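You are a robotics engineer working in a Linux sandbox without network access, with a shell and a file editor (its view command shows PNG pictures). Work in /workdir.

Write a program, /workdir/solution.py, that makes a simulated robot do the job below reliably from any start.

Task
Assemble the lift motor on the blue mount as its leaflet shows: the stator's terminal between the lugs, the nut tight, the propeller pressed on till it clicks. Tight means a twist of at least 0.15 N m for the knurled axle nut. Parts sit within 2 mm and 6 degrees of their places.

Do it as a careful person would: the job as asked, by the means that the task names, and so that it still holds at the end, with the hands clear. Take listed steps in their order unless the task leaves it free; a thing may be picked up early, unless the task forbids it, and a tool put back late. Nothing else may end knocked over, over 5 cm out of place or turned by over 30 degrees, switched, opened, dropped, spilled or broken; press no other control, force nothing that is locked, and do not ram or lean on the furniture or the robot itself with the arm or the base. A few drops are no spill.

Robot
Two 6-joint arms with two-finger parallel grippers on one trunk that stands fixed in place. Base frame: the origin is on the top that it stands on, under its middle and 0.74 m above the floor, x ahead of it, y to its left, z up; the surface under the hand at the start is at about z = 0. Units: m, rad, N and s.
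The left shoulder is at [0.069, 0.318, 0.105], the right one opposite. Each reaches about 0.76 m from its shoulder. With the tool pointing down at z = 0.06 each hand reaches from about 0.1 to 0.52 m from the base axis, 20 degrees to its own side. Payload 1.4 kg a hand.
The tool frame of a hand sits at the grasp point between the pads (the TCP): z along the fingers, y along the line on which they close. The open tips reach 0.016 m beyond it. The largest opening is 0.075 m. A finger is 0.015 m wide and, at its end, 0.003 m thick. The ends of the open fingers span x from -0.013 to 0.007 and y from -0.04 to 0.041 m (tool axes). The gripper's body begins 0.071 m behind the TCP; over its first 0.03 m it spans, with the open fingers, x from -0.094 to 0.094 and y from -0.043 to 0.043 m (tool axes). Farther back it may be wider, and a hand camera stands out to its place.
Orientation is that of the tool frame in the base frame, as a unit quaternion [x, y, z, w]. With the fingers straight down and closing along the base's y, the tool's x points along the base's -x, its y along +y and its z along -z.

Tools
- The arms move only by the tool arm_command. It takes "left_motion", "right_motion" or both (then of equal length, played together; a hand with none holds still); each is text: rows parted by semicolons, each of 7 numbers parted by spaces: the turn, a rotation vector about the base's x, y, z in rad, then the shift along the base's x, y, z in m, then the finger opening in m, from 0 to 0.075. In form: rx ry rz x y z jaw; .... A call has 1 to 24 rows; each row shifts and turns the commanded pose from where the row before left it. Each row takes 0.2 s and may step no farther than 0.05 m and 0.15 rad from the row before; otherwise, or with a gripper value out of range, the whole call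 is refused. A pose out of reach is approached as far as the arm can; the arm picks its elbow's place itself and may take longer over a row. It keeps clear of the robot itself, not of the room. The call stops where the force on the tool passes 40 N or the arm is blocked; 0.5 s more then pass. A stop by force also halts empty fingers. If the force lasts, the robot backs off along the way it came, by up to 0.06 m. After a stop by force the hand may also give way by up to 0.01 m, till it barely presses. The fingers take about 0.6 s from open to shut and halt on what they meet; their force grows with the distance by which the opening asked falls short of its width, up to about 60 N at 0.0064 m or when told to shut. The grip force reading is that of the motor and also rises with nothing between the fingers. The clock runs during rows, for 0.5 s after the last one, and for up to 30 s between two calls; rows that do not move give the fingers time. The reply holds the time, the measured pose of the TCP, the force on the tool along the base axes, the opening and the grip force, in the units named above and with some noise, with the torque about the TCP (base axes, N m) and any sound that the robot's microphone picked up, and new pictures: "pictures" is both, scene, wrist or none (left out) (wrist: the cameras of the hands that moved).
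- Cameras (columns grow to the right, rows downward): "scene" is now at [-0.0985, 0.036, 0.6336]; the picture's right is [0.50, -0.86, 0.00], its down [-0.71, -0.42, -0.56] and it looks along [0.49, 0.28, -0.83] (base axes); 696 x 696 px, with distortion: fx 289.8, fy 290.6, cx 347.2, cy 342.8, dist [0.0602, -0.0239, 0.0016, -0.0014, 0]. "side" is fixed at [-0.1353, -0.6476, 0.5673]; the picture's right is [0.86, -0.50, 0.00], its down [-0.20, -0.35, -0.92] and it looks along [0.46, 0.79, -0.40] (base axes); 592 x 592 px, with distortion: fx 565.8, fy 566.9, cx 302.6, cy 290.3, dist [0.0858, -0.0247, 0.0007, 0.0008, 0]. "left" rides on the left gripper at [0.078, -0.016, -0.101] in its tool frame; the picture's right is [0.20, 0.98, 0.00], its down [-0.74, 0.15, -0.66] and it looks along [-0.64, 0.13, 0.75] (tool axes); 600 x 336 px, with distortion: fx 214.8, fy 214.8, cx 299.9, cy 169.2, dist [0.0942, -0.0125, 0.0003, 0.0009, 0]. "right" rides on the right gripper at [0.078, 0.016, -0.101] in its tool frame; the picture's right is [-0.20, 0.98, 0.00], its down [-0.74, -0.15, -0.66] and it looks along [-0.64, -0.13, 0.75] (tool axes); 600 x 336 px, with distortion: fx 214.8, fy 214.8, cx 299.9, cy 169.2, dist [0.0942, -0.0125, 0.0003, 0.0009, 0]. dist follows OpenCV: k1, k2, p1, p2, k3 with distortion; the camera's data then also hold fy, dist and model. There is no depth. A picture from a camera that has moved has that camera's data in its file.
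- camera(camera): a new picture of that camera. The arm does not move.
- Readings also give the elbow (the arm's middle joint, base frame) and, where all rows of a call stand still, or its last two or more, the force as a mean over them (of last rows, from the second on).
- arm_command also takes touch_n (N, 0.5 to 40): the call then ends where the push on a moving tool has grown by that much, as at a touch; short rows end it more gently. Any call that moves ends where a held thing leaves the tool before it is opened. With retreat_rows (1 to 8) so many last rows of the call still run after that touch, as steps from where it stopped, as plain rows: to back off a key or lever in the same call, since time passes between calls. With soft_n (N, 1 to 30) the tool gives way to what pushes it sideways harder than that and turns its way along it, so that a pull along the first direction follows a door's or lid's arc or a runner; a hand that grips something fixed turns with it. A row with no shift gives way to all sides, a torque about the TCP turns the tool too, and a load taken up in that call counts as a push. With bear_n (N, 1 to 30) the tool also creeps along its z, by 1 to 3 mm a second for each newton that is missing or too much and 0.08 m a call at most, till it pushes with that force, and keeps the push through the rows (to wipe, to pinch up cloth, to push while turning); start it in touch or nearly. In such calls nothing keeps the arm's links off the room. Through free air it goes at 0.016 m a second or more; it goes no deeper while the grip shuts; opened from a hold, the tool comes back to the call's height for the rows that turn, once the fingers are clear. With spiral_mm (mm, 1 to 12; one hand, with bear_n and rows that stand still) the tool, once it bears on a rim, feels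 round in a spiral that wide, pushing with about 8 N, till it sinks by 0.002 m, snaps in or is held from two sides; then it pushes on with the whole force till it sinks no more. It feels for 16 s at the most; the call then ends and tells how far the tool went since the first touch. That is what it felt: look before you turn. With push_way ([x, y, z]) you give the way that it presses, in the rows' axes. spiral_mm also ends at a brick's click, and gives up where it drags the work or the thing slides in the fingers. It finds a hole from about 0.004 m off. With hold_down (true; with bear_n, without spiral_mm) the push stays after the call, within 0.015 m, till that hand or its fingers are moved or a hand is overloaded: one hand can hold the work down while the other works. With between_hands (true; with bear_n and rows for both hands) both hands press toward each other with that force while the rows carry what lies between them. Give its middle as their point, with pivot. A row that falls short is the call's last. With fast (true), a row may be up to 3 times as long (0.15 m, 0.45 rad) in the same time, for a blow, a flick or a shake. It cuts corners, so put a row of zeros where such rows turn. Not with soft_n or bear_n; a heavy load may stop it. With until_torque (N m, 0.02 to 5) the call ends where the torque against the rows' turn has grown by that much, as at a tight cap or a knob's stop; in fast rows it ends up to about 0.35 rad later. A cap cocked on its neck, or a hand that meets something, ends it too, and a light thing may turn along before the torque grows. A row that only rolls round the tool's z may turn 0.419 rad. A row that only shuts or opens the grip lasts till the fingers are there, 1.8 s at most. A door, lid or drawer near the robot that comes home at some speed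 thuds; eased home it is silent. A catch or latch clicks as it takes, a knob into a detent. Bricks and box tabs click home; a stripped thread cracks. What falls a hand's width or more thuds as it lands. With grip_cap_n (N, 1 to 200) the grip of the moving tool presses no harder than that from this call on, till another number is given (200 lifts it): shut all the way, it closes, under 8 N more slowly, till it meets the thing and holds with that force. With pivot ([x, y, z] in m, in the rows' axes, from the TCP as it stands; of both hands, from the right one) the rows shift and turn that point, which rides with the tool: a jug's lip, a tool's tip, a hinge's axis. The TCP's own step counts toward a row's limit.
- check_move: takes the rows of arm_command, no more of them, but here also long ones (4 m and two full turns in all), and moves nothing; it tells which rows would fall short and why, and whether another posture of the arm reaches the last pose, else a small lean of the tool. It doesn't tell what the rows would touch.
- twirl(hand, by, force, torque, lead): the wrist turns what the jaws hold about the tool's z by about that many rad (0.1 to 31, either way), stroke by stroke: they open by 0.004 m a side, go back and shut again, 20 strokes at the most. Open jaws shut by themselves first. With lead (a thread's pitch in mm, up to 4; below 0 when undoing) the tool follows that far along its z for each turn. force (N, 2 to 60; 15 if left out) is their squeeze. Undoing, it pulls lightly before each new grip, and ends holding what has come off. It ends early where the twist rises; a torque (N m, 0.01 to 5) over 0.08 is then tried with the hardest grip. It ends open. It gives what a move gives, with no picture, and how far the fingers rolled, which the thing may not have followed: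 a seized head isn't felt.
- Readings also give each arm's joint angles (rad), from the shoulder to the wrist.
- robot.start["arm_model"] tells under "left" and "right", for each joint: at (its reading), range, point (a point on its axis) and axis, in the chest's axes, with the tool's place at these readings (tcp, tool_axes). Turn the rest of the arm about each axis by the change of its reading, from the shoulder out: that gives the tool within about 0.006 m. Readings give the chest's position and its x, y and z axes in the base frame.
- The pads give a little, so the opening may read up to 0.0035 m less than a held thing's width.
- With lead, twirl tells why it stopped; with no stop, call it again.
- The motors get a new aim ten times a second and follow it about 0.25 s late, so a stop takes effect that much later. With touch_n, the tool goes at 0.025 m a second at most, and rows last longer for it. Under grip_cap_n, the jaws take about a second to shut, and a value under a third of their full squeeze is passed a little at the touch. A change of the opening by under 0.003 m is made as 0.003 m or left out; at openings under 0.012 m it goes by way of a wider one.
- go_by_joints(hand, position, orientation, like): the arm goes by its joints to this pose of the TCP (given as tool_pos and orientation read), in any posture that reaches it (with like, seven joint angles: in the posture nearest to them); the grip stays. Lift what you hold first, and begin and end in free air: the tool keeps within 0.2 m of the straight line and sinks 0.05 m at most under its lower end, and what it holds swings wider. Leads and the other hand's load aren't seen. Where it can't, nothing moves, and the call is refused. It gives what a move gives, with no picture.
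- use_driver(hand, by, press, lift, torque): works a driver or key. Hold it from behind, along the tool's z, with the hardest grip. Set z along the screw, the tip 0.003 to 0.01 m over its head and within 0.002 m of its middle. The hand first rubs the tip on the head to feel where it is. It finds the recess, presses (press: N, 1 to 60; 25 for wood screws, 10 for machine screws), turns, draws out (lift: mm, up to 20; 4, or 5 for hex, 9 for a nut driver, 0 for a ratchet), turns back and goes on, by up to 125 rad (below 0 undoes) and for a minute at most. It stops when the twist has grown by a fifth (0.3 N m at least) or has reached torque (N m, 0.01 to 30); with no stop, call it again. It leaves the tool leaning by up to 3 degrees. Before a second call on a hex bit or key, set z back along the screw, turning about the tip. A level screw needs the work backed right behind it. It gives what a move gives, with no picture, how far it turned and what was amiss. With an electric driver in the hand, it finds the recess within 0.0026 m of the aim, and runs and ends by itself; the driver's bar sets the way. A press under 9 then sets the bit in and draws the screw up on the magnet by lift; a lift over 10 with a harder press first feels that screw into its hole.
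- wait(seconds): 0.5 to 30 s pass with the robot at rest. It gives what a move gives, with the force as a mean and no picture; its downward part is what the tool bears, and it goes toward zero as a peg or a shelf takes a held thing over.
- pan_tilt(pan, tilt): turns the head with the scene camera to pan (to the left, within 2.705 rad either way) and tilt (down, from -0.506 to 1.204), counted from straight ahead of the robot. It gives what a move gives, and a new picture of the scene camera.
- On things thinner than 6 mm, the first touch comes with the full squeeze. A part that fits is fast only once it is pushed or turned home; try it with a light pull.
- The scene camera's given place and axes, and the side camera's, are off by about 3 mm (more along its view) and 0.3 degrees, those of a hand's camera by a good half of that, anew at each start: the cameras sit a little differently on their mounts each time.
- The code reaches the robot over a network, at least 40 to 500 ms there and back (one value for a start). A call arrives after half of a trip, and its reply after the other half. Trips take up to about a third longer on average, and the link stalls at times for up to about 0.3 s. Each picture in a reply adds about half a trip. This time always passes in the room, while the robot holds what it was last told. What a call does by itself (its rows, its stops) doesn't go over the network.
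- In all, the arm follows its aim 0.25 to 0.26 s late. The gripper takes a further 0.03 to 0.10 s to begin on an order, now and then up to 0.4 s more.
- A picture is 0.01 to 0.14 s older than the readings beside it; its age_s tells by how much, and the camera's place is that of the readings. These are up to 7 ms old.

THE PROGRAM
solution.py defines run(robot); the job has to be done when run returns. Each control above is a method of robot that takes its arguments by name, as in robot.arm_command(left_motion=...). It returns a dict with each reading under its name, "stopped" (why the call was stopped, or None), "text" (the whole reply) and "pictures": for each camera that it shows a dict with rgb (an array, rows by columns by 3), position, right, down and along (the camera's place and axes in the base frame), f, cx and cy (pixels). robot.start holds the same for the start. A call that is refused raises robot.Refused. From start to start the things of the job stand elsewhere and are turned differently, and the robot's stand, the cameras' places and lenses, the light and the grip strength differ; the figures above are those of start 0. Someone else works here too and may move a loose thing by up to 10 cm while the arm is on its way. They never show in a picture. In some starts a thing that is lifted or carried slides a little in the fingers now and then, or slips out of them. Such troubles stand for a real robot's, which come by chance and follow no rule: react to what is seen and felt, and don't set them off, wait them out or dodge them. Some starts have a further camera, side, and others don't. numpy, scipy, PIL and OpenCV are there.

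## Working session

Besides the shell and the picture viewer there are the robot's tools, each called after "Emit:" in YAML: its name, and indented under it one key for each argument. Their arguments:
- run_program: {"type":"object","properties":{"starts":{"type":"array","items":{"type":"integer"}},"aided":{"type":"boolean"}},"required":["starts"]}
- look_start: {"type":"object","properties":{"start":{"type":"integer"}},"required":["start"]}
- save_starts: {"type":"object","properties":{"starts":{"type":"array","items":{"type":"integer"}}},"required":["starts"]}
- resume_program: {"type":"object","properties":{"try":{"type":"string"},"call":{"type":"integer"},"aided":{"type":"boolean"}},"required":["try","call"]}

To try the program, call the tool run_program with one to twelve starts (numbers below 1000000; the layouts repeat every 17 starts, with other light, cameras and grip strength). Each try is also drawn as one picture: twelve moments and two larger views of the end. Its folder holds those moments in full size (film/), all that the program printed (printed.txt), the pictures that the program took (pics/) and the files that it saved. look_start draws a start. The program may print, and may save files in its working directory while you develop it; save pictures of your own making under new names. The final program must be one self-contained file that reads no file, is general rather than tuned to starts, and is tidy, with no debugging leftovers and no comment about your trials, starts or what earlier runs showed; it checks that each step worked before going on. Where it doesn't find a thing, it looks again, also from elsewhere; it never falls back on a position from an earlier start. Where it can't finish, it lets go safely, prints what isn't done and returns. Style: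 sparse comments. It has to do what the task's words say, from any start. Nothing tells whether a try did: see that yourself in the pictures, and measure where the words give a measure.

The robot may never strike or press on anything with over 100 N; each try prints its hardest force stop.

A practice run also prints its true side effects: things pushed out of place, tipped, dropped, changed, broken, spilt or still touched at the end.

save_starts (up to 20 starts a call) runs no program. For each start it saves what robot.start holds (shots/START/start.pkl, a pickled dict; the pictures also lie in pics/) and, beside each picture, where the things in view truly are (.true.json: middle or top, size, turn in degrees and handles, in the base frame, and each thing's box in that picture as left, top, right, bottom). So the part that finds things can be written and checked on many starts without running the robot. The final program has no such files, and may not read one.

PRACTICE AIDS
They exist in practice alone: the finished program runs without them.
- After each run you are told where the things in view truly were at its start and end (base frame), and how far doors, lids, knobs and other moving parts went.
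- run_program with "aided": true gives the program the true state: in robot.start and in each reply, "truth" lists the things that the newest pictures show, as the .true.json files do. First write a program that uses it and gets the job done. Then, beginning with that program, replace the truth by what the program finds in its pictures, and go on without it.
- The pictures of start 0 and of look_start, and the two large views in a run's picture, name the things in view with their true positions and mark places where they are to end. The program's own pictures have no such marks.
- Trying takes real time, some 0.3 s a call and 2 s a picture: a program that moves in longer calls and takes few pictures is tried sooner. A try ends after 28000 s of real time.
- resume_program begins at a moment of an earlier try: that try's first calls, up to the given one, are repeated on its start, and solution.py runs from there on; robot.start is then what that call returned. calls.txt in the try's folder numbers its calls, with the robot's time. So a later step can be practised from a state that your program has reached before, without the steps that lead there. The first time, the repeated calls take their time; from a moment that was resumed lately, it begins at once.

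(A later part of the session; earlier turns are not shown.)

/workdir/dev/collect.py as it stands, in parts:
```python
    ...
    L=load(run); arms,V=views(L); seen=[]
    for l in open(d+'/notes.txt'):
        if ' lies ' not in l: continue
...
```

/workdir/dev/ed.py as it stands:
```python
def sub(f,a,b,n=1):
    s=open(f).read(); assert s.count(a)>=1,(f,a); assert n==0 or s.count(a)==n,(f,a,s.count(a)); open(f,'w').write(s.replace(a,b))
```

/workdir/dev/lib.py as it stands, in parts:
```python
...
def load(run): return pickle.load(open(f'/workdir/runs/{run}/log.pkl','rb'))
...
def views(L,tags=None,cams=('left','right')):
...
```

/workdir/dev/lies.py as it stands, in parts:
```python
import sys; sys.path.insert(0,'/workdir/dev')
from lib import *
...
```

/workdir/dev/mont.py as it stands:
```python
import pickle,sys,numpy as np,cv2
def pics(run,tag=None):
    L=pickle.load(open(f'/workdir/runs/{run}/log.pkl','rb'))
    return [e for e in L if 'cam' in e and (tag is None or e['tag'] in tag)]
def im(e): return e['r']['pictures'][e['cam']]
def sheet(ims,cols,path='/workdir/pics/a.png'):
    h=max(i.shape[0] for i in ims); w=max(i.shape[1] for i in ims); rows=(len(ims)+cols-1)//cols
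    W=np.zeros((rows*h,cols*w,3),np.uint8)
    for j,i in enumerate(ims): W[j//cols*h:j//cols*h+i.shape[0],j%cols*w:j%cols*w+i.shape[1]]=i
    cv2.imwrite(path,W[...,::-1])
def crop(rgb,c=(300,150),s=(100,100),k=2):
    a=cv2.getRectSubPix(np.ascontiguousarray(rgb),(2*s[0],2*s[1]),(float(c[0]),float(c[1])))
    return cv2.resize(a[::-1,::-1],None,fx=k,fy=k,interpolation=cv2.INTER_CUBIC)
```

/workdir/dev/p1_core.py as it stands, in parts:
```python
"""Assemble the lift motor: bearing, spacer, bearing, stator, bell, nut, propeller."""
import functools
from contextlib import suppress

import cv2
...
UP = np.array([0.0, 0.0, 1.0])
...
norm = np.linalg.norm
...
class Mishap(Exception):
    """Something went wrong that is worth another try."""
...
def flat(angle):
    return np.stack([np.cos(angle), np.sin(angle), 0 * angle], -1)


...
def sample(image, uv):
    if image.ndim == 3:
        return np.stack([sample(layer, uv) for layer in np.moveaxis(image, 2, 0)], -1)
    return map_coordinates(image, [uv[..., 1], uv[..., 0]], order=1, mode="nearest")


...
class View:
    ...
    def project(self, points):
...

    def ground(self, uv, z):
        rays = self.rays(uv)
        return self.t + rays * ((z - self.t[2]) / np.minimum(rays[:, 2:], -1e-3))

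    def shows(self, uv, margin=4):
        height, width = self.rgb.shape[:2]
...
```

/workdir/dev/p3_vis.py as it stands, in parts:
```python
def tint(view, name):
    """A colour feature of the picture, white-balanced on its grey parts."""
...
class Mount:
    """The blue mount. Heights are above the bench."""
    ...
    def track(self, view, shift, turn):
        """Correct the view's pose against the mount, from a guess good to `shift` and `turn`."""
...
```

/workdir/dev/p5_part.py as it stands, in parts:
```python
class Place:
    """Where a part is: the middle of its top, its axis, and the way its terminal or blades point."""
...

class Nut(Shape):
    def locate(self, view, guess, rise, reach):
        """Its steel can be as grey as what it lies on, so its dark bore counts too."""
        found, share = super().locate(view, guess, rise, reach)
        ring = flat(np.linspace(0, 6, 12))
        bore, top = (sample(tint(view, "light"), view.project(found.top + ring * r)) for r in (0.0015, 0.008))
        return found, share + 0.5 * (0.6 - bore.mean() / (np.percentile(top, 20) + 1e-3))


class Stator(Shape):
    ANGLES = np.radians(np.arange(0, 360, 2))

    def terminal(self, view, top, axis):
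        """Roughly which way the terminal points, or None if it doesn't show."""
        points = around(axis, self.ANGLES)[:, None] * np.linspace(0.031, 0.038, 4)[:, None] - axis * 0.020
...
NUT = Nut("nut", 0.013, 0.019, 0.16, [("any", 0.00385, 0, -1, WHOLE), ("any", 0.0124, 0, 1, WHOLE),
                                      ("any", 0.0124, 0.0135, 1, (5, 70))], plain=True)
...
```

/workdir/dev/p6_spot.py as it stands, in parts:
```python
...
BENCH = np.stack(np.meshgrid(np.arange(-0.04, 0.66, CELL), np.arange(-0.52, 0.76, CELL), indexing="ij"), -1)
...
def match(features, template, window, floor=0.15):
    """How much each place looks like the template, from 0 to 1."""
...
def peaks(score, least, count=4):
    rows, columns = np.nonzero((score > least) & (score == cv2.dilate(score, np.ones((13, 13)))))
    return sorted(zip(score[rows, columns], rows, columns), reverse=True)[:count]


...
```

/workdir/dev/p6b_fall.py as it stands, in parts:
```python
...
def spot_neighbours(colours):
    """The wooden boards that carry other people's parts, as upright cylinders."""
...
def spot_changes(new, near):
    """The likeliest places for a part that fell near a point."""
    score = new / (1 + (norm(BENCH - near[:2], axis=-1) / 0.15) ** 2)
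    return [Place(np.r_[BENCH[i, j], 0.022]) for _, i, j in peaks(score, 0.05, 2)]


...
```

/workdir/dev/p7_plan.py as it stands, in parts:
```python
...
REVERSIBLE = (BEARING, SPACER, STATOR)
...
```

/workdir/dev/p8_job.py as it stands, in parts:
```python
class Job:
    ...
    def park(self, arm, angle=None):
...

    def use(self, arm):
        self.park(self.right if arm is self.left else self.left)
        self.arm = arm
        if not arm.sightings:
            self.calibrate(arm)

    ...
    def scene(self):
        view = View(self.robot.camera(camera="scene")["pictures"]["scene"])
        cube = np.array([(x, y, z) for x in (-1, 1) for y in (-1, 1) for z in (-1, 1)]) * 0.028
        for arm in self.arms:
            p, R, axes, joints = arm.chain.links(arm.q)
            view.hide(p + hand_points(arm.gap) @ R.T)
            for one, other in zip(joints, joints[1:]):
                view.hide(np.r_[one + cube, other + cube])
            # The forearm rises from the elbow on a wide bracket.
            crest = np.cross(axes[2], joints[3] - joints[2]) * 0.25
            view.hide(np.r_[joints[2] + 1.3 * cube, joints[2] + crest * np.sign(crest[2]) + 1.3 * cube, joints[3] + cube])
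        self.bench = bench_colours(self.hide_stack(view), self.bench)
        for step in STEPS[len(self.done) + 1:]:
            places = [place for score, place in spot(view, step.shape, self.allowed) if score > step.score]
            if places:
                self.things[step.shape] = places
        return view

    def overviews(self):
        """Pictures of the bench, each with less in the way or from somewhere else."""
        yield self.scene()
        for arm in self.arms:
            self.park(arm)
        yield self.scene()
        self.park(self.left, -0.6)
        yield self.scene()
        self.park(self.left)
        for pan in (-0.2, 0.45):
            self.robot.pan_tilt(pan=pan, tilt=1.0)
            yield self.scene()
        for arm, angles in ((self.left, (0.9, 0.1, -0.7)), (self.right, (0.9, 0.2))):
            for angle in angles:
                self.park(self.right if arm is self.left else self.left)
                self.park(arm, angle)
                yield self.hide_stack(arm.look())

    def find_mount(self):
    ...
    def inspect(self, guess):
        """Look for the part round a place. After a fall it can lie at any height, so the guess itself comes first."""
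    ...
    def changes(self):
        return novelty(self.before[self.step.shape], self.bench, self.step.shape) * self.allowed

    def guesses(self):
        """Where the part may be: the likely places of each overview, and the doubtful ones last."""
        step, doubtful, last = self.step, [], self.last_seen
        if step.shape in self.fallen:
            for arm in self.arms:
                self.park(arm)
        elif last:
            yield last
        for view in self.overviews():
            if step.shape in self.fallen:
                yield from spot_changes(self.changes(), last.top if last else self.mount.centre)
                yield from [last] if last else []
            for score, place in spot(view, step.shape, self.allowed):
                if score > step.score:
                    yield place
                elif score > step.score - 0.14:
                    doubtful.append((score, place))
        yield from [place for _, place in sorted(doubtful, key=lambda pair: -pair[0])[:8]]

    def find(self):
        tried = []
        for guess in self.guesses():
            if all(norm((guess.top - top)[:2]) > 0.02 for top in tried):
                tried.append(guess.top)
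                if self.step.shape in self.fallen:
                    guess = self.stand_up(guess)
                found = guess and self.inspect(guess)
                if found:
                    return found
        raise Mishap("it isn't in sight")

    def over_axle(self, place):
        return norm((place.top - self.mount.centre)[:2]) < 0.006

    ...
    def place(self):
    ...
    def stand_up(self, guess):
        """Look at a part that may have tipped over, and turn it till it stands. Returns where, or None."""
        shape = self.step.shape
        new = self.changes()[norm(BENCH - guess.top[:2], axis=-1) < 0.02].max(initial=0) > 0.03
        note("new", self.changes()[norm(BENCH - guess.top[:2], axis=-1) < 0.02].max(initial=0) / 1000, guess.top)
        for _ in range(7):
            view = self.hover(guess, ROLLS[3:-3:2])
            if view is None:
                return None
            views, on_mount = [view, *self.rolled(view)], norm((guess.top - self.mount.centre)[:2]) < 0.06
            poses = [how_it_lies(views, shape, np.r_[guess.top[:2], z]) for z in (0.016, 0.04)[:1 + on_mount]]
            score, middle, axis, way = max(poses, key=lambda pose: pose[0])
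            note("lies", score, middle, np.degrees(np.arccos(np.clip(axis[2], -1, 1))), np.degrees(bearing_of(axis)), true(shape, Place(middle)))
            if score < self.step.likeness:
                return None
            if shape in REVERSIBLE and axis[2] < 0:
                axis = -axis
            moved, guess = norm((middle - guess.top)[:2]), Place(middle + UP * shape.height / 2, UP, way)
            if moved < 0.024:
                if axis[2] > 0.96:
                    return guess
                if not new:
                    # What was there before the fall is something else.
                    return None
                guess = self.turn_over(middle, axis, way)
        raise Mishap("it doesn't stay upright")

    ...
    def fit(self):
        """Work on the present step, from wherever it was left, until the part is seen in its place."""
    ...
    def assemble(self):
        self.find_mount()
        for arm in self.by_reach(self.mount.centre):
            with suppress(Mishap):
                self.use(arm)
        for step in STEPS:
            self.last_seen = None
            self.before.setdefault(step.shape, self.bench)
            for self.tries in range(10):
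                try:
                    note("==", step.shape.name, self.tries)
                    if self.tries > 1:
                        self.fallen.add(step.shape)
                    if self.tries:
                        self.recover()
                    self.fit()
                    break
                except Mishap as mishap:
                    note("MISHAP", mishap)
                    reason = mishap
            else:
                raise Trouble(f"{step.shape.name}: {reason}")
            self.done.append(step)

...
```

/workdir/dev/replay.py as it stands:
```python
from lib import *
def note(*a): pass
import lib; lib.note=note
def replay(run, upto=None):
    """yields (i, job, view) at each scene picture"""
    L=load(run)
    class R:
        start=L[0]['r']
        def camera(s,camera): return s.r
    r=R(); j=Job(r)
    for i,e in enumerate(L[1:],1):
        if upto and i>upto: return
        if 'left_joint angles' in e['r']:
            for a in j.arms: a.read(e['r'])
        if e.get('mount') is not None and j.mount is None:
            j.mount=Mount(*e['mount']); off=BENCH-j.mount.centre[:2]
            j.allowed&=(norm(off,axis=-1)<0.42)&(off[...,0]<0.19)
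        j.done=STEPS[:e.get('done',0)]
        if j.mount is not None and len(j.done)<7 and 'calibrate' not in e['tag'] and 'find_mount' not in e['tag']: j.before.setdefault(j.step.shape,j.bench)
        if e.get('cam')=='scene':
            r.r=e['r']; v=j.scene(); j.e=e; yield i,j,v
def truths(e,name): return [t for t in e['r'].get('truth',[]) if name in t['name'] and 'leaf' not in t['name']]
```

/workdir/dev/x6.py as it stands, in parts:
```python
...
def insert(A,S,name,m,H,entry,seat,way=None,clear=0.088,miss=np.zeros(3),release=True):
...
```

View /workdir/pics/a.png

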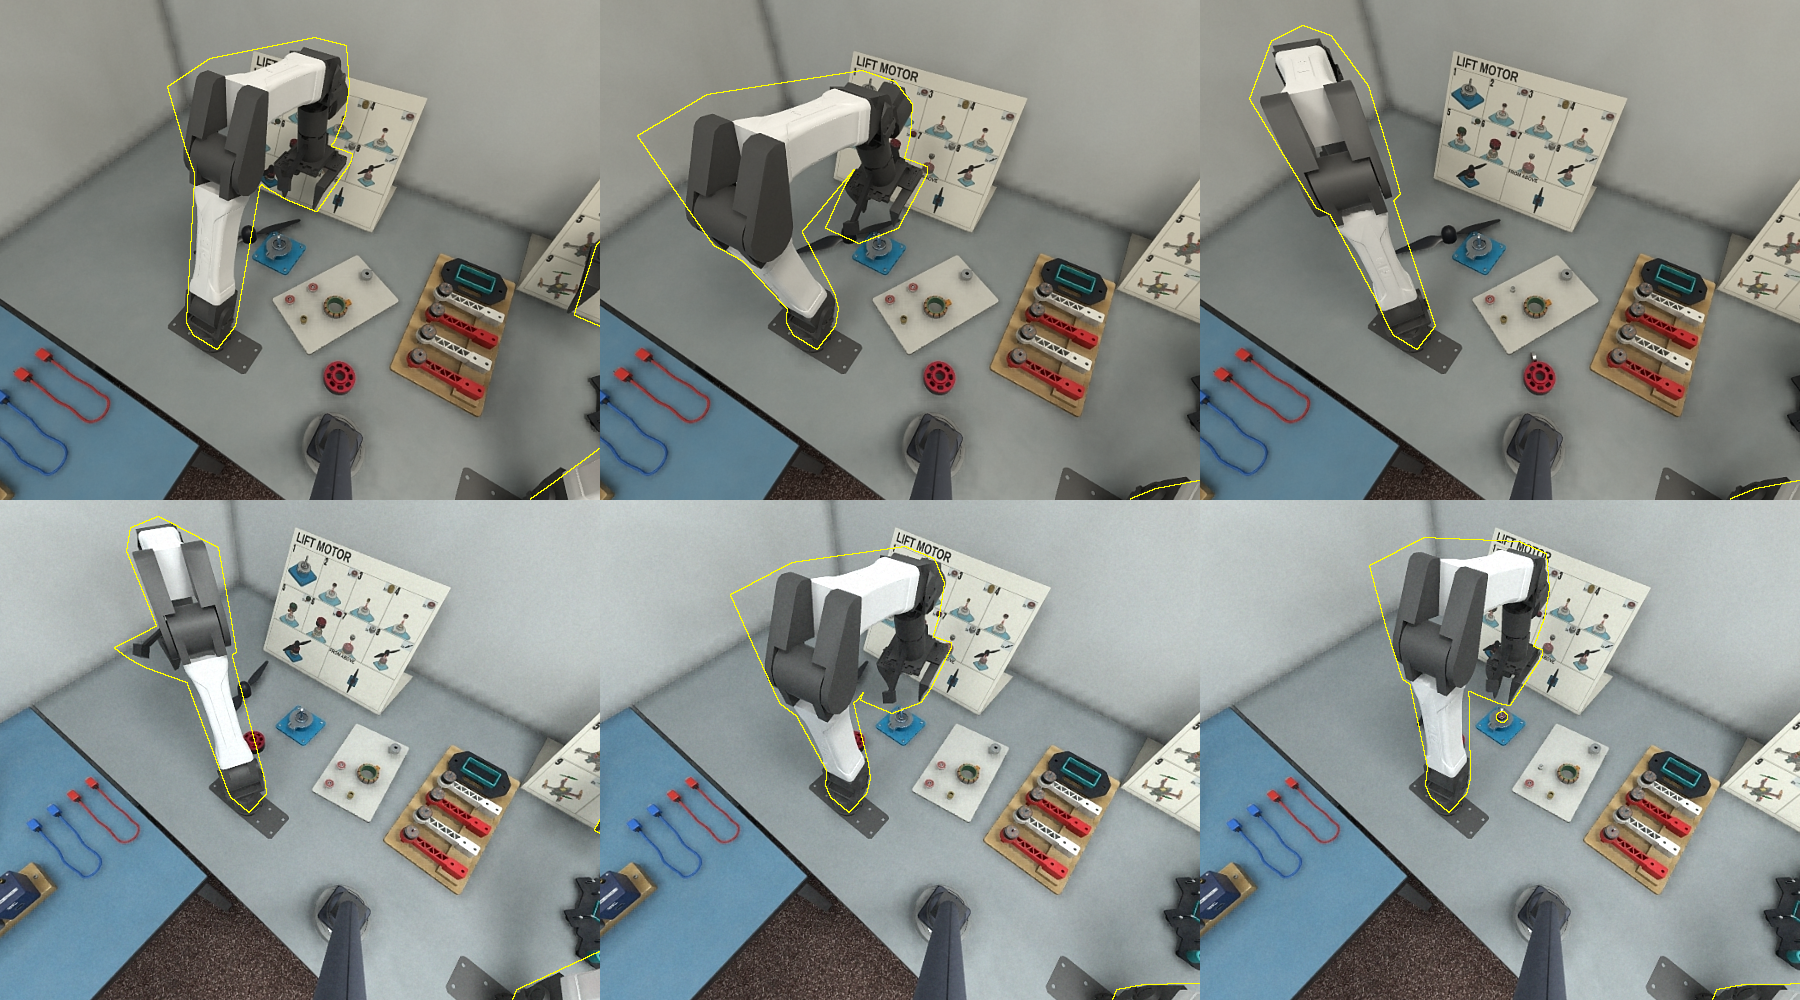

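```bash
cat > /tmp/r3.py <<'E'
import sys,re,glob,os; sys.path.insert(0,'/workdir/dev')
from replay import *
for d in sorted(glob.glob('/workdir/runs/0[23]*')):
    run=os.path.basename(d)
    if run<'027' or not os.path.exists(d+'/notes.txt'): continue
    N=[l for l in open(d+'/notes.txt') if ' lies ' in l]
    if not N: continue
    C=[]
    for l in N:
        m=re.match(r'(\d+) lies (\S+) \[(.*?)\] (\S+) \S+ ?(?:T\((\S+) (\S+))?',l)
        mid=np.array(m[3].split(),float)/1000
        C.append((int(m[1]),float(m[2]),mid,float(m[4]),m[5] and norm(mid[:2]*1000-[float(m[5]),float(m[6])])<22))
    seen=set(); last=None; k=0
    it=replay(run)
    snaps=[]
    for i,j,v in it:
        if j.step.shape in j.before and any(0<c[0]-i<40 for c in C): snaps.append((i,j.step,j.changes(),j.mount.centre))
    for c in C:
        S=[s for s in snaps if s[0]<c[0]]
        if not S: continue
        i,step,new,mc=S[-1]
        key=(step.shape.name,tuple((c[2][:2]*50).round()),c[4])
        if key in seen or c[1]<step.likeness-0.05: continue
        seen.add(key)
        print(run,c[0],step.shape.name,'TRUE ' if c[4] else 'false','sc %.2f/%.2f'%(c[1],step.likeness),(c[2]*1000).round(),'tilt %d'%c[3],'nov20 %.3f nov30 %.3f'%tuple(new[norm(BENCH-c[2][:2],axis=-1)<r].max() for r in (0.02,0.03)),'d %d'%(1000*norm((c[2]-mc)[:2])))
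E
cd /workdir; time python /tmp/r3.py 2>&1 | tail -90
```

```text
029_start71 475 propeller TRUE  sc 0.59/0.58 [432. 324.  14.] tilt 40 nov20 0.005 nov30 0.009 d 284
029_start71 505 propeller TRUE  sc 0.71/0.58 [300. 246.  12.] tilt 0 nov20 0.010 nov30 0.010 d 208
029_start72 45 bearing TRUE  sc 0.86/0.45 [351. -97.   6.] tilt 7 nov20 0.326 nov30 0.326 d 147
029_start72 117 bearing TRUE  sc 0.86/0.45 [367. -89.   6.] tilt 7 nov20 0.350 nov30 0.350 d 139
029_start72 171 spacer TRUE  sc 0.79/0.62 [ 276. -188.    6.] tilt 90 nov20 0.293 nov30 0.293 d 253
029_start72 199 spacer TRUE  sc 0.74/0.62 [203.  19.   2.] tilt 10 nov20 0.004 nov30 0.006 d 163
029_start72 230 spacer TRUE  sc 0.75/0.62 [182.  25.   2.] tilt 9 nov20 0.341 nov30 0.341 d 183
029_start72 328 propeller TRUE  sc 0.66/0.58 [426. 140.  14.] tilt 10 nov20 0.050 nov30 0.054 d 109
029_start72 378 propeller TRUE  sc 0.69/0.58 [520. 176.  18.] tilt 70 nov20 0.322 nov30 0.370 d 200
029_start72 402 propeller TRUE  sc 0.75/0.58 [320. 261.  14.] tilt 0 nov20 0.024 nov30 0.029 d 215
030_start70 37 bearing TRUE  sc 0.85/0.45 [280. 150.  10.] tilt 0 nov20 0.261 nov30 0.261 d 152
030_start70 68 bearing TRUE  sc 0.86/0.45 [304. 142.  12.] tilt 0 nov20 0.289 nov30 0.289 d 156
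030_start70 96 bearing TRUE  sc 0.85/0.45 [319. 119.  12.] tilt 0 nov20 0.334 nov30 0.334 d 179
030_start71 55 bearing TRUE  sc 0.83/0.45 [359. -87.  18.] tilt 0 nov20 0.031 nov30 0.031 d 135
030_start71 80 bearing TRUE  sc 0.81/0.45 [470. -17.   0.] tilt 7 nov20 0.178 nov30 0.178 d 123
030_start71 113 bearing TRUE  sc 0.77/0.45 [489. -37.   2.] tilt 7 nov20 0.148 nov30 0.148 d 150
030_start71 191 spacer TRUE  sc 0.80/0.62 [ 303. -127.    6.] tilt 0 nov20 0.369 nov30 0.369 d 185
030_start71 222 spacer TRUE  sc 0.80/0.62 [ 333. -101.   10.] tilt 90 nov20 0.439 nov30 0.439 d 151
030_start71 246 spacer TRUE  sc 0.77/0.62 [262. -13.   2.] tilt 0 nov20 0.008 nov30 0.008 d 118
030_start71 277 spacer TRUE  sc 0.72/0.62 [266.  85.   2.] tilt 90 nov20 0.145 nov30 0.145 d 104
030_start71 301 spacer TRUE  sc 0.76/0.62 [415. 350.   0.] tilt 10 nov20 0.004 nov30 0.006 d 306
030_start71 333 spacer TRUE  sc 0.75/0.62 [416. 349.   0.] tilt 0 nov20 0.295 nov30 0.295 d 305
030_start72 47 bearing TRUE  sc 0.86/0.45 [350. -96.   8.] tilt 0 nov20 0.306 nov30 0.306 d 146
030_start72 111 bearing TRUE  sc 0.86/0.45 [372. -86.   8.] tilt 10 nov20 0.327 nov30 0.327 d 136
030_start72 167 spacer TRUE  sc 0.83/0.62 [ 253. -211.    6.] tilt 90 nov20 0.383 nov30 0.383 d 283
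030_start72 193 spacer TRUE  sc 0.74/0.62 [205.  18.   4.] tilt 0 nov20 0.006 nov30 0.007 d 162
030_start72 224 spacer TRUE  sc 0.75/0.62 [219.   3.   4.] tilt 10 nov20 0.333 nov30 0.333 d 152
030_start72 259 spacer TRUE  sc 0.77/0.62 [207. -32.   0.] tilt 0 nov20 0.330 nov30 0.330 d 176
030_start73 61 bearing TRUE  sc 0.83/0.45 [193. 169.  20.] tilt 172 nov20 0.126 nov30 0.289 d 156
030_start73 92 bearing TRUE  sc 0.84/0.45 [167. 157.  12.] tilt 7 nov20 0.297 nov30 0.297 d 181
030_start73 209 spacer TRUE  sc 0.78/0.62 [139. 107.  16.] tilt 90 nov20 0.300 nov30 0.300 d 237
030_start73 234 spacer TRUE  sc 0.79/0.62 [255. 552.   8.] tilt 0 nov20 0.004 nov30 0.007 d 248
030_start73 275 spacer TRUE  sc 0.62/0.62 [263. 593.  16.] tilt 90 nov20 0.003 nov30 0.004 d 289
030_start73 330 spacer TRUE  sc 0.78/0.62 [262. 620.   8.] tilt 7 nov20 0.003 nov30 0.003 d 315
031_start87 138 stator TRUE  sc 0.62/0.47 [241. 107.  20.] tilt 0 nov20 0.080 nov30 0.101 d 204
031_start90 280 nut TRUE  sc 0.74/0.38 [264. 126.  20.] tilt 0 nov20 0.271 nov30 0.271 d 176
031_start94 180 spacer TRUE  sc 0.58/0.62 [234. 253.  32.] tilt 100 nov20 0.270 nov30 0.270 d 26
031_start94 212 spacer false sc 0.71/0.62 [180.  50.  12.] tilt 97 nov20 0.086 nov30 0.086 d 217
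031_start94 236 spacer false sc 0.72/0.62 [182. 540.   6.] tilt 97 nov20 0.013 nov30 0.014 d 298
031_start94 266 spacer false sc 0.72/0.62 [333. 458.   6.] tilt 97 nov20 0.008 nov30 0.008 d 218
031_start94 290 spacer false sc 0.61/0.62 [225.  88.  14.] tilt 104 nov20 0.006 nov30 0.006 d 167
031_start94 422 spacer false sc 0.67/0.62 [146. 535.  10.] tilt 110 nov20 0.034 nov30 0.042 d 304
031_start94 453 spacer false sc 0.73/0.62 [133. 527.   6.] tilt 90 nov20 0.084 nov30 0.084 d 302
031_start94 483 spacer false sc 0.70/0.62 [344. 440.   2.] tilt 116 nov20 0.011 nov30 0.011 d 205
031_start94 574 spacer false sc 0.60/0.62 [232. 553.  14.] tilt 100 nov20 0.008 nov30 0.021 d 302
031_start94 616 spacer false sc 0.61/0.62 [235. 537.   4.] tilt 90 nov20 0.131 nov30 0.358 d 285
032_start103 63 bearing TRUE  sc 0.84/0.45 [340. 135.   0.] tilt 180 nov20 0.204 nov30 0.204 d 80
032_start103 141 spacer TRUE  sc 0.69/0.62 [455. 121.   4.] tilt 165 nov20 0.362 nov30 0.362 d 110
032_start103 179 bearing TRUE  sc 0.80/0.45 [231. -77.  18.] tilt 0 nov20 0.034 nov30 0.034 d 189
032_start103 262 bell TRUE  sc 0.82/0.60 [434. -58.  12.] tilt 0 nov20 0.081 nov30 0.102 d 135
032_start103 316 bell TRUE  sc 0.71/0.60 [368.  52.  56.] tilt 163 nov20 0.075 nov30 0.089 d 7
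032_start103 322 bell TRUE  sc 0.72/0.60 [374.  53.  56.] tilt 172 nov20 0.069 nov30 0.088 d 11
032_start103 346 bell TRUE  sc 0.76/0.60 [187.  56.  10.] tilt 171 nov20 0.007 nov30 0.008 d 176
032_start103 378 bell TRUE  sc 0.73/0.60 [410. 354.  26.] tilt 90 nov20 0.008 nov30 0.012 d 299
032_start103 404 bell TRUE  sc 0.84/0.60 [223. 135.  10.] tilt 0 nov20 0.016 nov30 0.017 d 160
032_start104 70 bearing TRUE  sc 0.83/0.45 [202. 214.  18.] tilt 0 nov20 0.044 nov30 0.044 d 143
032_start104 146 spacer TRUE  sc 0.78/0.62 [253. 397.   4.] tilt 0 nov20 0.305 nov30 0.305 d 108
032_start104 192 spacer TRUE  sc 0.77/0.62 [409. 275.   6.] tilt 90 nov20 0.288 nov30 0.288 d 102
032_start104 217 spacer TRUE  sc 0.78/0.62 [167. 565.   8.] tilt 0 nov20 0.006 nov30 0.008 d 296
032_start104 291 bearing false sc 0.44/0.45 [205. -55.  18.] tilt 30 nov20 0.040 nov30 0.084 d 376
032_start104 301 bearing false sc 0.42/0.45 [286. 409.  12.] tilt 117 nov20 0.376 nov30 0.446 d 105
032_start104 350 bearing false sc 0.43/0.45 [351. 387.  12.] tilt 101 nov20 0.176 nov30 0.336 d 89
032_start104 592 bearing false sc 0.41/0.45 [211. -53.  22.] tilt 34 nov20 0.055 nov30 0.070 d 373
032_start104 660 bearing false sc 0.47/0.45 [255. 591.  32.] tilt 0 nov20 0.003 nov30 0.005 d 290
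032_start104 666 bearing false sc 0.45/0.45 [261. 587.  28.] tilt 16 nov20 0.004 nov30 0.004 d 285
032_start104 675 bearing false sc 0.48/0.45 [324. 538.  22.] tilt 0 nov20 0.423 nov30 0.423 d 232
032_start104 694 bearing false sc 0.43/0.45 [232. 601.  18.] tilt 25 nov20 0.005 nov30 0.005 d 305
032_start104 704 bearing false sc 0.46/0.45 [229. 600.  18.] tilt 138 nov20 0.351 nov30 0.548 d 305
032_start104 734 bearing false sc 0.44/0.45 [406. 195.  12.] tilt 155 nov20 0.006 nov30 0.006 d 145
032_start104 763 bearing false sc 0.48/0.45 [308. 140.  24.] tilt 163 nov20 0.505 nov30 0.505 d 166
032_start106 59 bearing TRUE  sc 0.52/0.45 [313. -55.   8.] tilt 82 nov20 0.238 nov30 0.238 d 116
032_start106 84 bearing TRUE  sc 0.86/0.45 [244.   4.   2.] tilt 180 nov20 0.017 nov30 0.017 d 128
032_start106 178 spacer TRUE  sc 0.76/0.62 [302. 241.   0.] tilt 0 nov20 0.310 nov30 0.310 d 201
032_start106 221 bearing TRUE  sc 0.46/0.45 [365.  50.  38.] tilt 0 nov20 0.123 nov30 0.123 d 0
032_start106 233 bearing false sc 0.44/0.45 [483.  25.   6.] tilt 123 nov20 0.155 nov30 0.169 d 121
032_start106 240 bearing TRUE  sc 0.84/0.45 [ 252. -106.   14.] tilt 180 nov20 0.044 nov30 0.044 d 192
032_start106 279 bearing TRUE  sc 0.83/0.45 [346. -25.   0.] tilt 10 nov20 0.178 nov30 0.178 d 77
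032_start106 294 bearing TRUE  sc 0.83/0.45 [287. -31.   0.] tilt 7 nov20 0.172 nov30 0.172 d 111
032_start106 426 bell TRUE  sc 0.74/0.60 [365.  56.  56.] tilt 0 nov20 0.093 nov30 0.093 d 6
032_start106 483 bell false sc 0.71/0.60 [ 372. -406.   22.] tilt 90 nov20 0.000 nov30 0.000 d 456
032_start106 561 bell false sc 0.68/0.60 [ 371. -386.   22.] tilt 90 nov20 0.124 nov30 0.124 d 436
032_start106 631 bell false sc 0.67/0.60 [ 381. -307.   12.] tilt 82 nov20 0.322 nov30 0.322 d 357
032_start106 703 bell false sc 0.66/0.60 [ 377. -319.   12.] tilt 82 nov20 0.210 nov30 0.213 d 369
032_start106 776 bell false sc 0.66/0.60 [ 377. -336.   12.] tilt 82 nov20 0.212 nov30 0.234 d 386
032_start106 849 bell false sc 0.68/0.60 [ 376. -354.   10.] tilt 90 nov20 0.206 nov30 0.206 d 404
032_start106 917 bell TRUE  sc 0.70/0.60 [207.  90.  24.] tilt 90 nov20 0.007 nov30 0.012 d 162
032_start106 941 bell TRUE  sc 0.83/0.60 [247. 388.   8.] tilt 0 nov20 0.603 nov30 0.603 d 357
032_start111 52 bearing TRUE  sc 0.78/0.45 [385. 161.   2.] tilt 180 nov20 0.179 nov30 0.179 d 151
032_start111 130 spacer TRUE  sc 0.64/0.62 [241. 244.  32.] tilt 90 nov20 0.180 nov30 0.180 d 24
032_start111 217 spacer false sc 0.67/0.62 [181.  48.  14.] tilt 116 nov20 0.053 nov30 0.053 d 220
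real	3m32.848s
user	3m31.438s
sys	0m4.374s
```

```bash
cd /workdir; awk '$1>=492 && $1<=548' runs/032_start103/notes.txt | cut -c1-170; grep '  !' runs/032_start103/notes.txt | awk '$2>=492 && $2<=548' | cut -c1-200; cat /tmp/m10.py
```

```text
492 DROP [-7.8 -0.8 3.3]
494 FELL T(309 61 z0-19 t0 y-41.0)
494 MISHAP dropped
494 == nut 2
497 axle 0.229 [-0.0 0.0 74.5] None T(309 61 z0-19 t0 y-41.0)
497 axle 0.171 [-0.0 0.0 83.3] None T(309 61 z0-19 t0 y-41.0)
497 axle 0.100 [-0.0 0.0 94.5] None T(309 61 z0-19 t0 y-41.0)
501 axle 0.357 [-0.0 -0.0 69.6] None T(309 61 z0-19 t0 y-41.0)
501 axle 0.186 [-0.0 0.0 80.9] None T(309 61 z0-19 t0 y-41.0)
501 axle 0.171 [0.0 -0.0 92.5] None T(309 61 z0-19 t0 y-41.0)
501  miss [1.6 -3.3 -3.6]
503 axle 0.386 [-0.0 -0.0 68.7] None T(309 61 z0-19 t0 y-41.0)
503 axle 0.329 [-0.0 -0.0 73.5] None T(309 61 z0-19 t0 y-41.0)
503 axle 0.171 [0.0 -0.0 85.3] None T(309 61 z0-19 t0 y-41.0)
503  miss [-0.8 -0.9 -0.3]
505 axle 0.286 [0.0 -0.0 70.3] None T(309 61 z0-19 t0 y-41.0)
505 axle 0.357 [0.0 -0.1 73.2] None T(309 61 z0-19 t0 y-41.0)
505 axle 0.229 [-0.0 0.0 83.0] None T(309 61 z0-19 t0 y-41.0)
505  miss [0.8 -2.0 1.7]
507 axle 0.257 [0.0 -0.0 70.4] None T(309 61 z0-19 t0 y-41.0)
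507 axle 0.243 [-0.0 -0.0 78.2] None T(309 61 z0-19 t0 y-41.0)
507 axle 0.229 [0.0 -0.0 87.3] None T(309 61 z0-19 t0 y-41.0)
507  miss [0.8 -2.0 1.8]
509 axle 0.286 [0.0 -0.0 70.4] None T(309 61 z0-19 t0 y-41.0)
509 axle 0.243 [-0.0 0.0 78.2] None T(309 61 z0-19 t0 y-41.0)
509 axle 0.171 [0.0 -0.0 87.3] None T(309 61 z0-19 t0 y-41.0)
509  miss [0.8 -2.0 1.7]
510 MISHAP the fingers didn't close on it
510 == nut 3
514 axle 0.200 [0.0 0.0 81.8] None T(309 61 z0-19 t0 y-41.0)
514 axle 0.129 [-0.0 -0.0 83.1] None T(309 61 z0-19 t0 y-41.0)
514 axle 0.129 [-0.0 -0.0 93.1] None T(309 61 z0-19 t0 y-41.0)
516 axle 0.400 [-0.0 -0.0 73.5] None T(309 61 z0-19 t0 y-41.0)
516 axle 0.214 [-0.0 -0.0 84.8] None T(309 61 z0-19 t0 y-41.0)
516 axle 0.100 [-0.0 -0.0 93.1] None T(309 61 z0-19 t0 y-41.0)
518 axle 0.214 [0.0 -0.0 69.7] None T(309 61 z0-19 t0 y-41.0)
518 axle 0.229 [-0.0 0.1 81.3] None T(309 61 z0-19 t0 y-41.0)
518 axle 0.186 [0.0 -0.0 92.2] None T(309 61 z0-19 t0 y-41.0)
518  miss [-0.8 0.5 -3.1]
520 axle 0.314 [0.0 -0.0 71.2] None T(309 61 z0-19 t0 y-41.0)
520 axle 0.329 [-0.0 -0.0 73.7] None T(309 61 z0-19 t0 y-41.0)
520 axle 0.186 [0.0 0.0 87.2] None T(309 61 z0-19 t0 y-41.0)
520  miss [1.9 -1.2 2.2]
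522 axle 0.286 [0.0 -0.0 71.3] None T(309 61 z0-19 t0 y-41.0)
522 axle 0.214 [-0.0 0.0 77.5] None T(309 61 z0-19 t0 y-41.0)
522 axle 0.214 [-0.0 0.0 87.1] None T(309 61 z0-19 t0 y-41.0)
522  miss [-1.1 0.7 -0.8]
523 MISHAP the fingers didn't close on it
523 == nut 4
527 axle 0.257 [0.0 0.0 82.4] None T(309 61 z0-19 t0 y-41.0)
527 axle 0.214 [-0.0 0.0 83.3] None T(309 61 z0-19 t0 y-41.0)
527 axle 0.200 [0.0 -0.1 96.0] None T(309 61 z0-19 t0 y-41.0)
529 axle 0.257 [-0.0 0.1 81.6] None T(309 61 z0-19 t0 y-41.0)
529 axle 0.171 [-0.0 -0.0 86.4] None T(309 61 z0-19 t0 y-41.0)
529 axle 0.157 [-0.0 0.0 95.7] None T(309 61 z0-19 t0 y-41.0)
529  miss [1.0 0.6 1.4]
531 axle 0.314 [-0.0 -0.0 78.7] None T(309 61 z0-19 t0 y-41.0)
531 axle 0.186 [0.0 -0.0 88.9] None T(309 61 z0-19 t0 y-41.0)
531 axle 0.114 [-0.0 0.0 97.5] None T(309 61 z0-19 t0 y-41.0)
531  miss [-1.1 1.4 0.1]
533 axle 0.271 [-0.0 0.0 78.8] None T(309 61 z0-19 t0 y-41.0)
533 axle 0.171 [-0.0 -0.0 83.0] None T(309 61 z0-19 t0 y-41.0)
533 axle 0.100 [-0.0 0.0 97.6] None T(309 61 z0-19 t0 y-41.0)
533  miss [0.8 -0.2 0.1]
534 MISHAP the fingers didn't close on it
534 == nut 5
538 axle 0.286 [-0.0 0.1 82.4] None T(309 61 z0-19 t0 y-41.0)
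538 axle 0.300 [-0.0 0.0 82.6] None T(309 61 z0-19 t0 y-41.0)
538 axle 0.200 [-0.0 0.0 94.9] None T(309 61 z0-19 t0 y-41.0)
540 axle 0.314 [-0.1 0.1 81.3] None T(309 61 z0-19 t0 y-41.0)
540 axle 0.143 [-0.0 -0.0 85.4] None T(309 61 z0-19 t0 y-41.0)
540 axle 0.143 [-0.0 -0.0 95.4] None T(309 61 z0-19 t0 y-41.0)
540  miss [1.3 -0.4 1.3]
542 axle 0.214 [-0.0 0.0 79.2] None T(309 61 z0-19 t0 y-41.0)
542 axle 0.171 [-0.0 0.0 85.4] None T(309 61 z0-19 t0 y-41.0)
542 axle 0.114 [-0.0 -0.0 97.9] None T(309 61 z0-19 t0 y-41.0)
542  miss [-1.8 -0.6 0.4]
544 axle 0.271 [0.0 -0.0 78.9] None T(309 61 z0-19 t0 y-41.0)
544 axle 0.143 [-0.0 -0.0 83.4] None T(309 61 z0-19 t0 y-41.0)
544 axle 0.143 [0.0 0.0 98.5] None T(309 61 z0-19 t0 y-41.0)
544  miss [1.9 -1.5 -0.1]
546 axle 0.243 [-0.0 0.0 78.9] None T(309 61 z0-19 t0 y-41.0)
546 axle 0.257 [-0.0 0.0 82.4] None T(309 61 z0-19 t0 y-41.0)
546 axle 0.114 [-0.0 0.0 98.1] None T(309 61 z0-19 t0 y-41.0)
546  miss [1.7 -1.1 -0.0]
547 MISHAP the fingers didn't close on it
547 == nut 6
   ! 493 arm_command ['heard: thud']
import sys,glob; sys.path.insert(0,'/workdir/dev')
from lib import *
run=sys.argv[1]; L=load(run); arms,V=views(L); ims=[]
for c in map(int,sys.argv[2:]):
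    v=[v for v in V if v.i<=c][-1]; ims.append(np.ascontiguousarray(np.clip(draw(v,[],c=(300,150),s=(200,150),k=1.2).astype(float)**0.7*5.8,0,255).astype(np.uint8)))
sheet(ims,4)
```

```bash
cat > /tmp/r4.py <<'E'
import sys,re,glob,os; sys.path.insert(0,'/workdir/dev')
from lib import *
import lib; lib.note=lambda *a:None
ims=[]
for d in sorted(glob.glob('/workdir/runs/03[12]*')):
    run=os.path.basename(d); L=load(run); arms,V=views(L,['nut:sight']); out=[]
    V=[v for v in V if 'measure' in v.tag or 'examine' in v.tag]
    for v in V[:3]+V[3::6]:
        m=Mount(*v.e['mount']); T=[t for t in v.e['r'].get('truth',[]) if 'nut' in t['name']]
        if not m.track(v,0.004,0.015): continue
        on=bool(T) and norm(np.array(T[0]['centre'][:2])-m.centre[:2])<0.01
        best=(None,0)
        for rise in (0,.008,.018):
            top=m.centre+UP*(0.079+rise); f,s=NUT.fit(v,Place(top),[0.0003,0.0003,0.005],0.01,4)
            if s>best[1]+0.1*bool(best[0]): best=(f,s)
        f,s=best
        uv=v.project(f.top+flat(np.linspace(0,6.1,24))*0.0105)
        red=sample(tint(v,'red'),uv)/(sample(tint(v,'light'),uv)+0.1)
        out.append('%s %.2f r%.2f'%('ON' if on else 'no',s,(red>0.5).mean()))
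    print(run,' | '.join(out))
E
cd /workdir; python /tmp/r4.py
```

```text
031_start101 ON 0.44 r0.00 | ON 0.59 r0.00 | ON 0.50 r0.00 | ON 0.49 r0.00 | ON 0.53 r0.00 | ON 0.56 r0.00 | ON 0.44 r0.00
031_start85 ON 0.53 r0.00 | ON 0.56 r0.00 | ON 0.57 r0.00 | ON 0.49 r0.00 | ON 0.60 r0.00 | ON 0.59 r0.00 | ON 0.61 r0.00 | ON 0.47 r0.00
031_start86 ON 0.46 r0.00 | ON 0.53 r0.00 | ON 0.56 r0.00 | ON 0.66 r0.00 | ON 0.60 r0.00 | ON 0.63 r0.00 | ON 0.46 r0.00 | ON 0.44 r0.00
031_start87 ON 0.59 r0.00 | ON 0.49 r0.00 | ON 0.53 r0.00 | ON 0.50 r0.00 | ON 0.53 r0.00 | ON 0.59 r0.00 | ON 0.66 r0.00 | ON 0.60 r0.00
031_start88 ON 0.29 r0.38 | ON 0.59 r0.00 | ON 0.50 r0.00 | ON 0.51 r0.00 | ON 0.53 r0.00 | ON 0.47 r0.00 | ON 0.47 r0.00 | ON 0.36 r0.00
031_start89 no 0.51 r0.00 | no 0.57 r0.00 | no 0.53 r0.00 | no 0.54 r0.00 | no 0.60 r0.00 | no 0.51 r0.00 | no 0.47 r0.00 | no 0.50 r0.00
031_start90 ON 0.59 r0.00 | ON 0.56 r0.00 | ON 0.49 r0.00 | ON 0.50 r0.00 | ON 0.57 r0.00 | ON 0.46 r0.00 | ON 0.50 r0.00
031_start91 ON 0.36 r0.38 | ON 0.51 r0.00 | ON 0.54 r0.00 | ON 0.61 r0.00 | ON 0.59 r0.00 | ON 0.53 r0.00 | ON 0.46 r0.00
031_start92 ON 0.51 r0.00 | ON 0.56 r0.00 | ON 0.63 r0.00 | ON 0.60 r0.00 | ON 0.54 r0.00 | ON 0.51 r0.00 | ON 0.37 r0.00 | ON 0.53 r0.00 | ON 0.41 r0.00
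031_start94 
031_start96 ON 0.50 r0.00 | ON 0.56 r0.00 | ON 0.61 r0.00 | ON 0.61 r0.00 | ON 0.53 r0.00 | ON 0.44 r0.00 | ON 0.50 r0.00
031_start98 ON 0.56 r0.00 | ON 0.56 r0.00 | ON 0.63 r0.00 | ON 0.67 r0.00 | ON 0.53 r0.00 | ON 0.51 r0.00 | ON 0.47 r0.00 | ON 0.51 r0.00
032_start103 no 0.24 r0.88 | no 0.33 r0.79 | no 0.30 r0.83 | no 0.24 r0.88 | no 0.19 r0.88 | no 0.30 r0.88 | no 0.36 r0.83 | no 0.27 r0.88
032_start104 
032_start106 no 0.29 r0.88 | no 0.20 r0.88 | no 0.14 r0.88 | no 0.20 r0.88 | no 0.24 r0.88 | no 0.27 r0.88 | no 0.37 r0.79 | no 0.17 r0.88 | no 0.19 r0.88
032_start111 
```

```bash
cd /workdir/dev; cat > /tmp/e.py <<'E'
import sys; sys.path.insert(0,'/workdir/dev')
from ed import sub
sub('p5_part.py','''class Nut(Shape):
    def locate(self, view, guess, rise, reach):
        """Its steel can be as grey as what it lies on, so its dark bore counts too."""
        found, share = super().locate(view, guess, rise, reach)
        ring = flat(np.linspace(0, 6, 12))
        bore, top = (sample(tint(view, "light"), view.project(found.top + ring * r)) for r in (0.0015, 0.008))
''','''class Nut(Shape):
    RING = flat(np.linspace(0, 6, 12))

    def fit(self, view, guess, spread, tilt, reach):
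        """The bell's hub has much the same outline, but a red rim."""
        found, share = super().fit(view, guess, spread, tilt, reach)
        red, light = (sample(tint(view, name), view.project(found.top + self.RING * 0.0105)) for name in ("red", "light"))
        return found, share * np.mean(red < 0.5 * light + 0.05)

    def locate(self, view, guess, rise, reach):
        """Its steel can be as grey as what it lies on, so its dark bore counts too."""
        found, share = super().locate(view, guess, rise, reach)
        bore, top = (sample(tint(view, "light"), view.project(found.top + self.RING * r)) for r in (0.0015, 0.008))
''')
sub('p6b_fall.py','''    return [Place(np.r_[BENCH[i, j], 0.022]) for _, i, j in peaks(score, 0.05, 2)]''','''    return [Place(np.r_[BENCH[i, j], 0.022]) for _, i, j in peaks(score, 0.05, 12)]''')
sub('p8_job.py','''    def guesses(self):
        """Where the part may be: the likely places of each overview, and the doubtful ones last."""''','''    def guesses(self, untried):
        """Where the part may be: the likely places of each overview, and the doubtful ones last."""''')
sub('p8_job.py','''                yield from spot_changes(self.changes(), last.top if last else self.mount.centre)
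''','''                changes = spot_changes(self.changes(), last.top if last else self.mount.centre)
                yield from itertools.islice(filter(untried, changes), 2)
''')
sub('p8_job.py','''        tried = []
        for guess in self.guesses():
            if all(norm((guess.top - top)[:2]) > 0.02 for top in tried):
                tried.append(guess.top)
                if self.step.shape in self.fallen:
                    guess = self.stand_up(guess)
                found = guess and self.inspect(guess)
                if found:
                    return found
        raise Mishap("it isn't in sight")
''','''        def untried(place):
            return all(norm(place.top[:2] - other[:2]) > 0.02 for other in tried)

        tried = spot_neighbours(self.bench)
        for guess in filter(untried, self.guesses(untried)):
            tried.append(guess.top)
            if self.step.shape in self.fallen:
                guess = self.stand_up(guess)
            found = guess and self.inspect(guess)
            if found:
                return found
        raise Mishap("it isn't in sight")
''')
sub('p8_job.py','''        new = self.changes()[norm(BENCH - guess.top[:2], axis=-1) < 0.02].max(initial=0) > 0.03
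        note("new", self.changes()[norm(BENCH - guess.top[:2], axis=-1) < 0.02].max(initial=0) / 1000, guess.top)
''','''        change = self.changes()[norm(BENCH - guess.top[:2], axis=-1) < 0.02].max(initial=0)
        note("new", float(change), guess.top)
''')
sub('p8_job.py','''            if score < self.step.likeness:
                return None
            if shape in REVERSIBLE''','''            if score < self.step.likeness or self.over_axle(Place(middle)) and middle[2] < self.step.seat:
                return None
            if shape in REVERSIBLE''')
sub('p8_job.py','''                if not new:
''','''                if change < (0.1 if shape.radius < 0.015 else 0.03):
''')
sub('p8_job.py','''        self.find_mount()
        for arm in self.by_reach''','''        self.find_mount()
        with suppress(Mishap):
            self.clear_away()
        self.scene()
        for arm in self.by_reach''')
sub('p8_job.py','''    def use(self, arm):''','''    def clear_away(self):
        for arm in self.arms:
            self.park(arm)

    def use(self, arm):''')
sub('p8_job.py','''        yield self.scene()
        for arm in self.arms:
            self.park(arm)
''','''        yield self.scene()
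        self.clear_away()
''')
sub('p8_job.py','''            for arm in self.arms:
                self.park(arm)
        elif last:''','''            self.clear_away()
        elif last:''')
sub('p1_core.py','import functools\n','import functools\nimport itertools\n')
sub('p1_core.py','''    def ground(self, uv, z):
        rays = self.rays(uv)
        return self.t + rays * ((z - self.t[2]) / np.minimum(rays[:, 2:], -1e-3))

''','''''')
E
python /tmp/e.py; grep -n "\.ground(" p*.py; ./mk.sh; python - <<'E'
for s in range(112,140): print(s,s%17,end=' | ')
E
```

```text
112 10 | 113 11 | 114 12 | 115 13 | 116 14 | 117 15 | 118 16 | 119 0 | 120 1 | 121 2 | 122 3 | 123 4 | 124 5 | 125 6 | 126 7 | 127 8 | 128 9 | 129 10 | 130 11 | 131 12 | 132 13 | 133 14 | 134 15 | 135 16 | 136 0 | 137 1 | 138 2 | 139 3 | 
```

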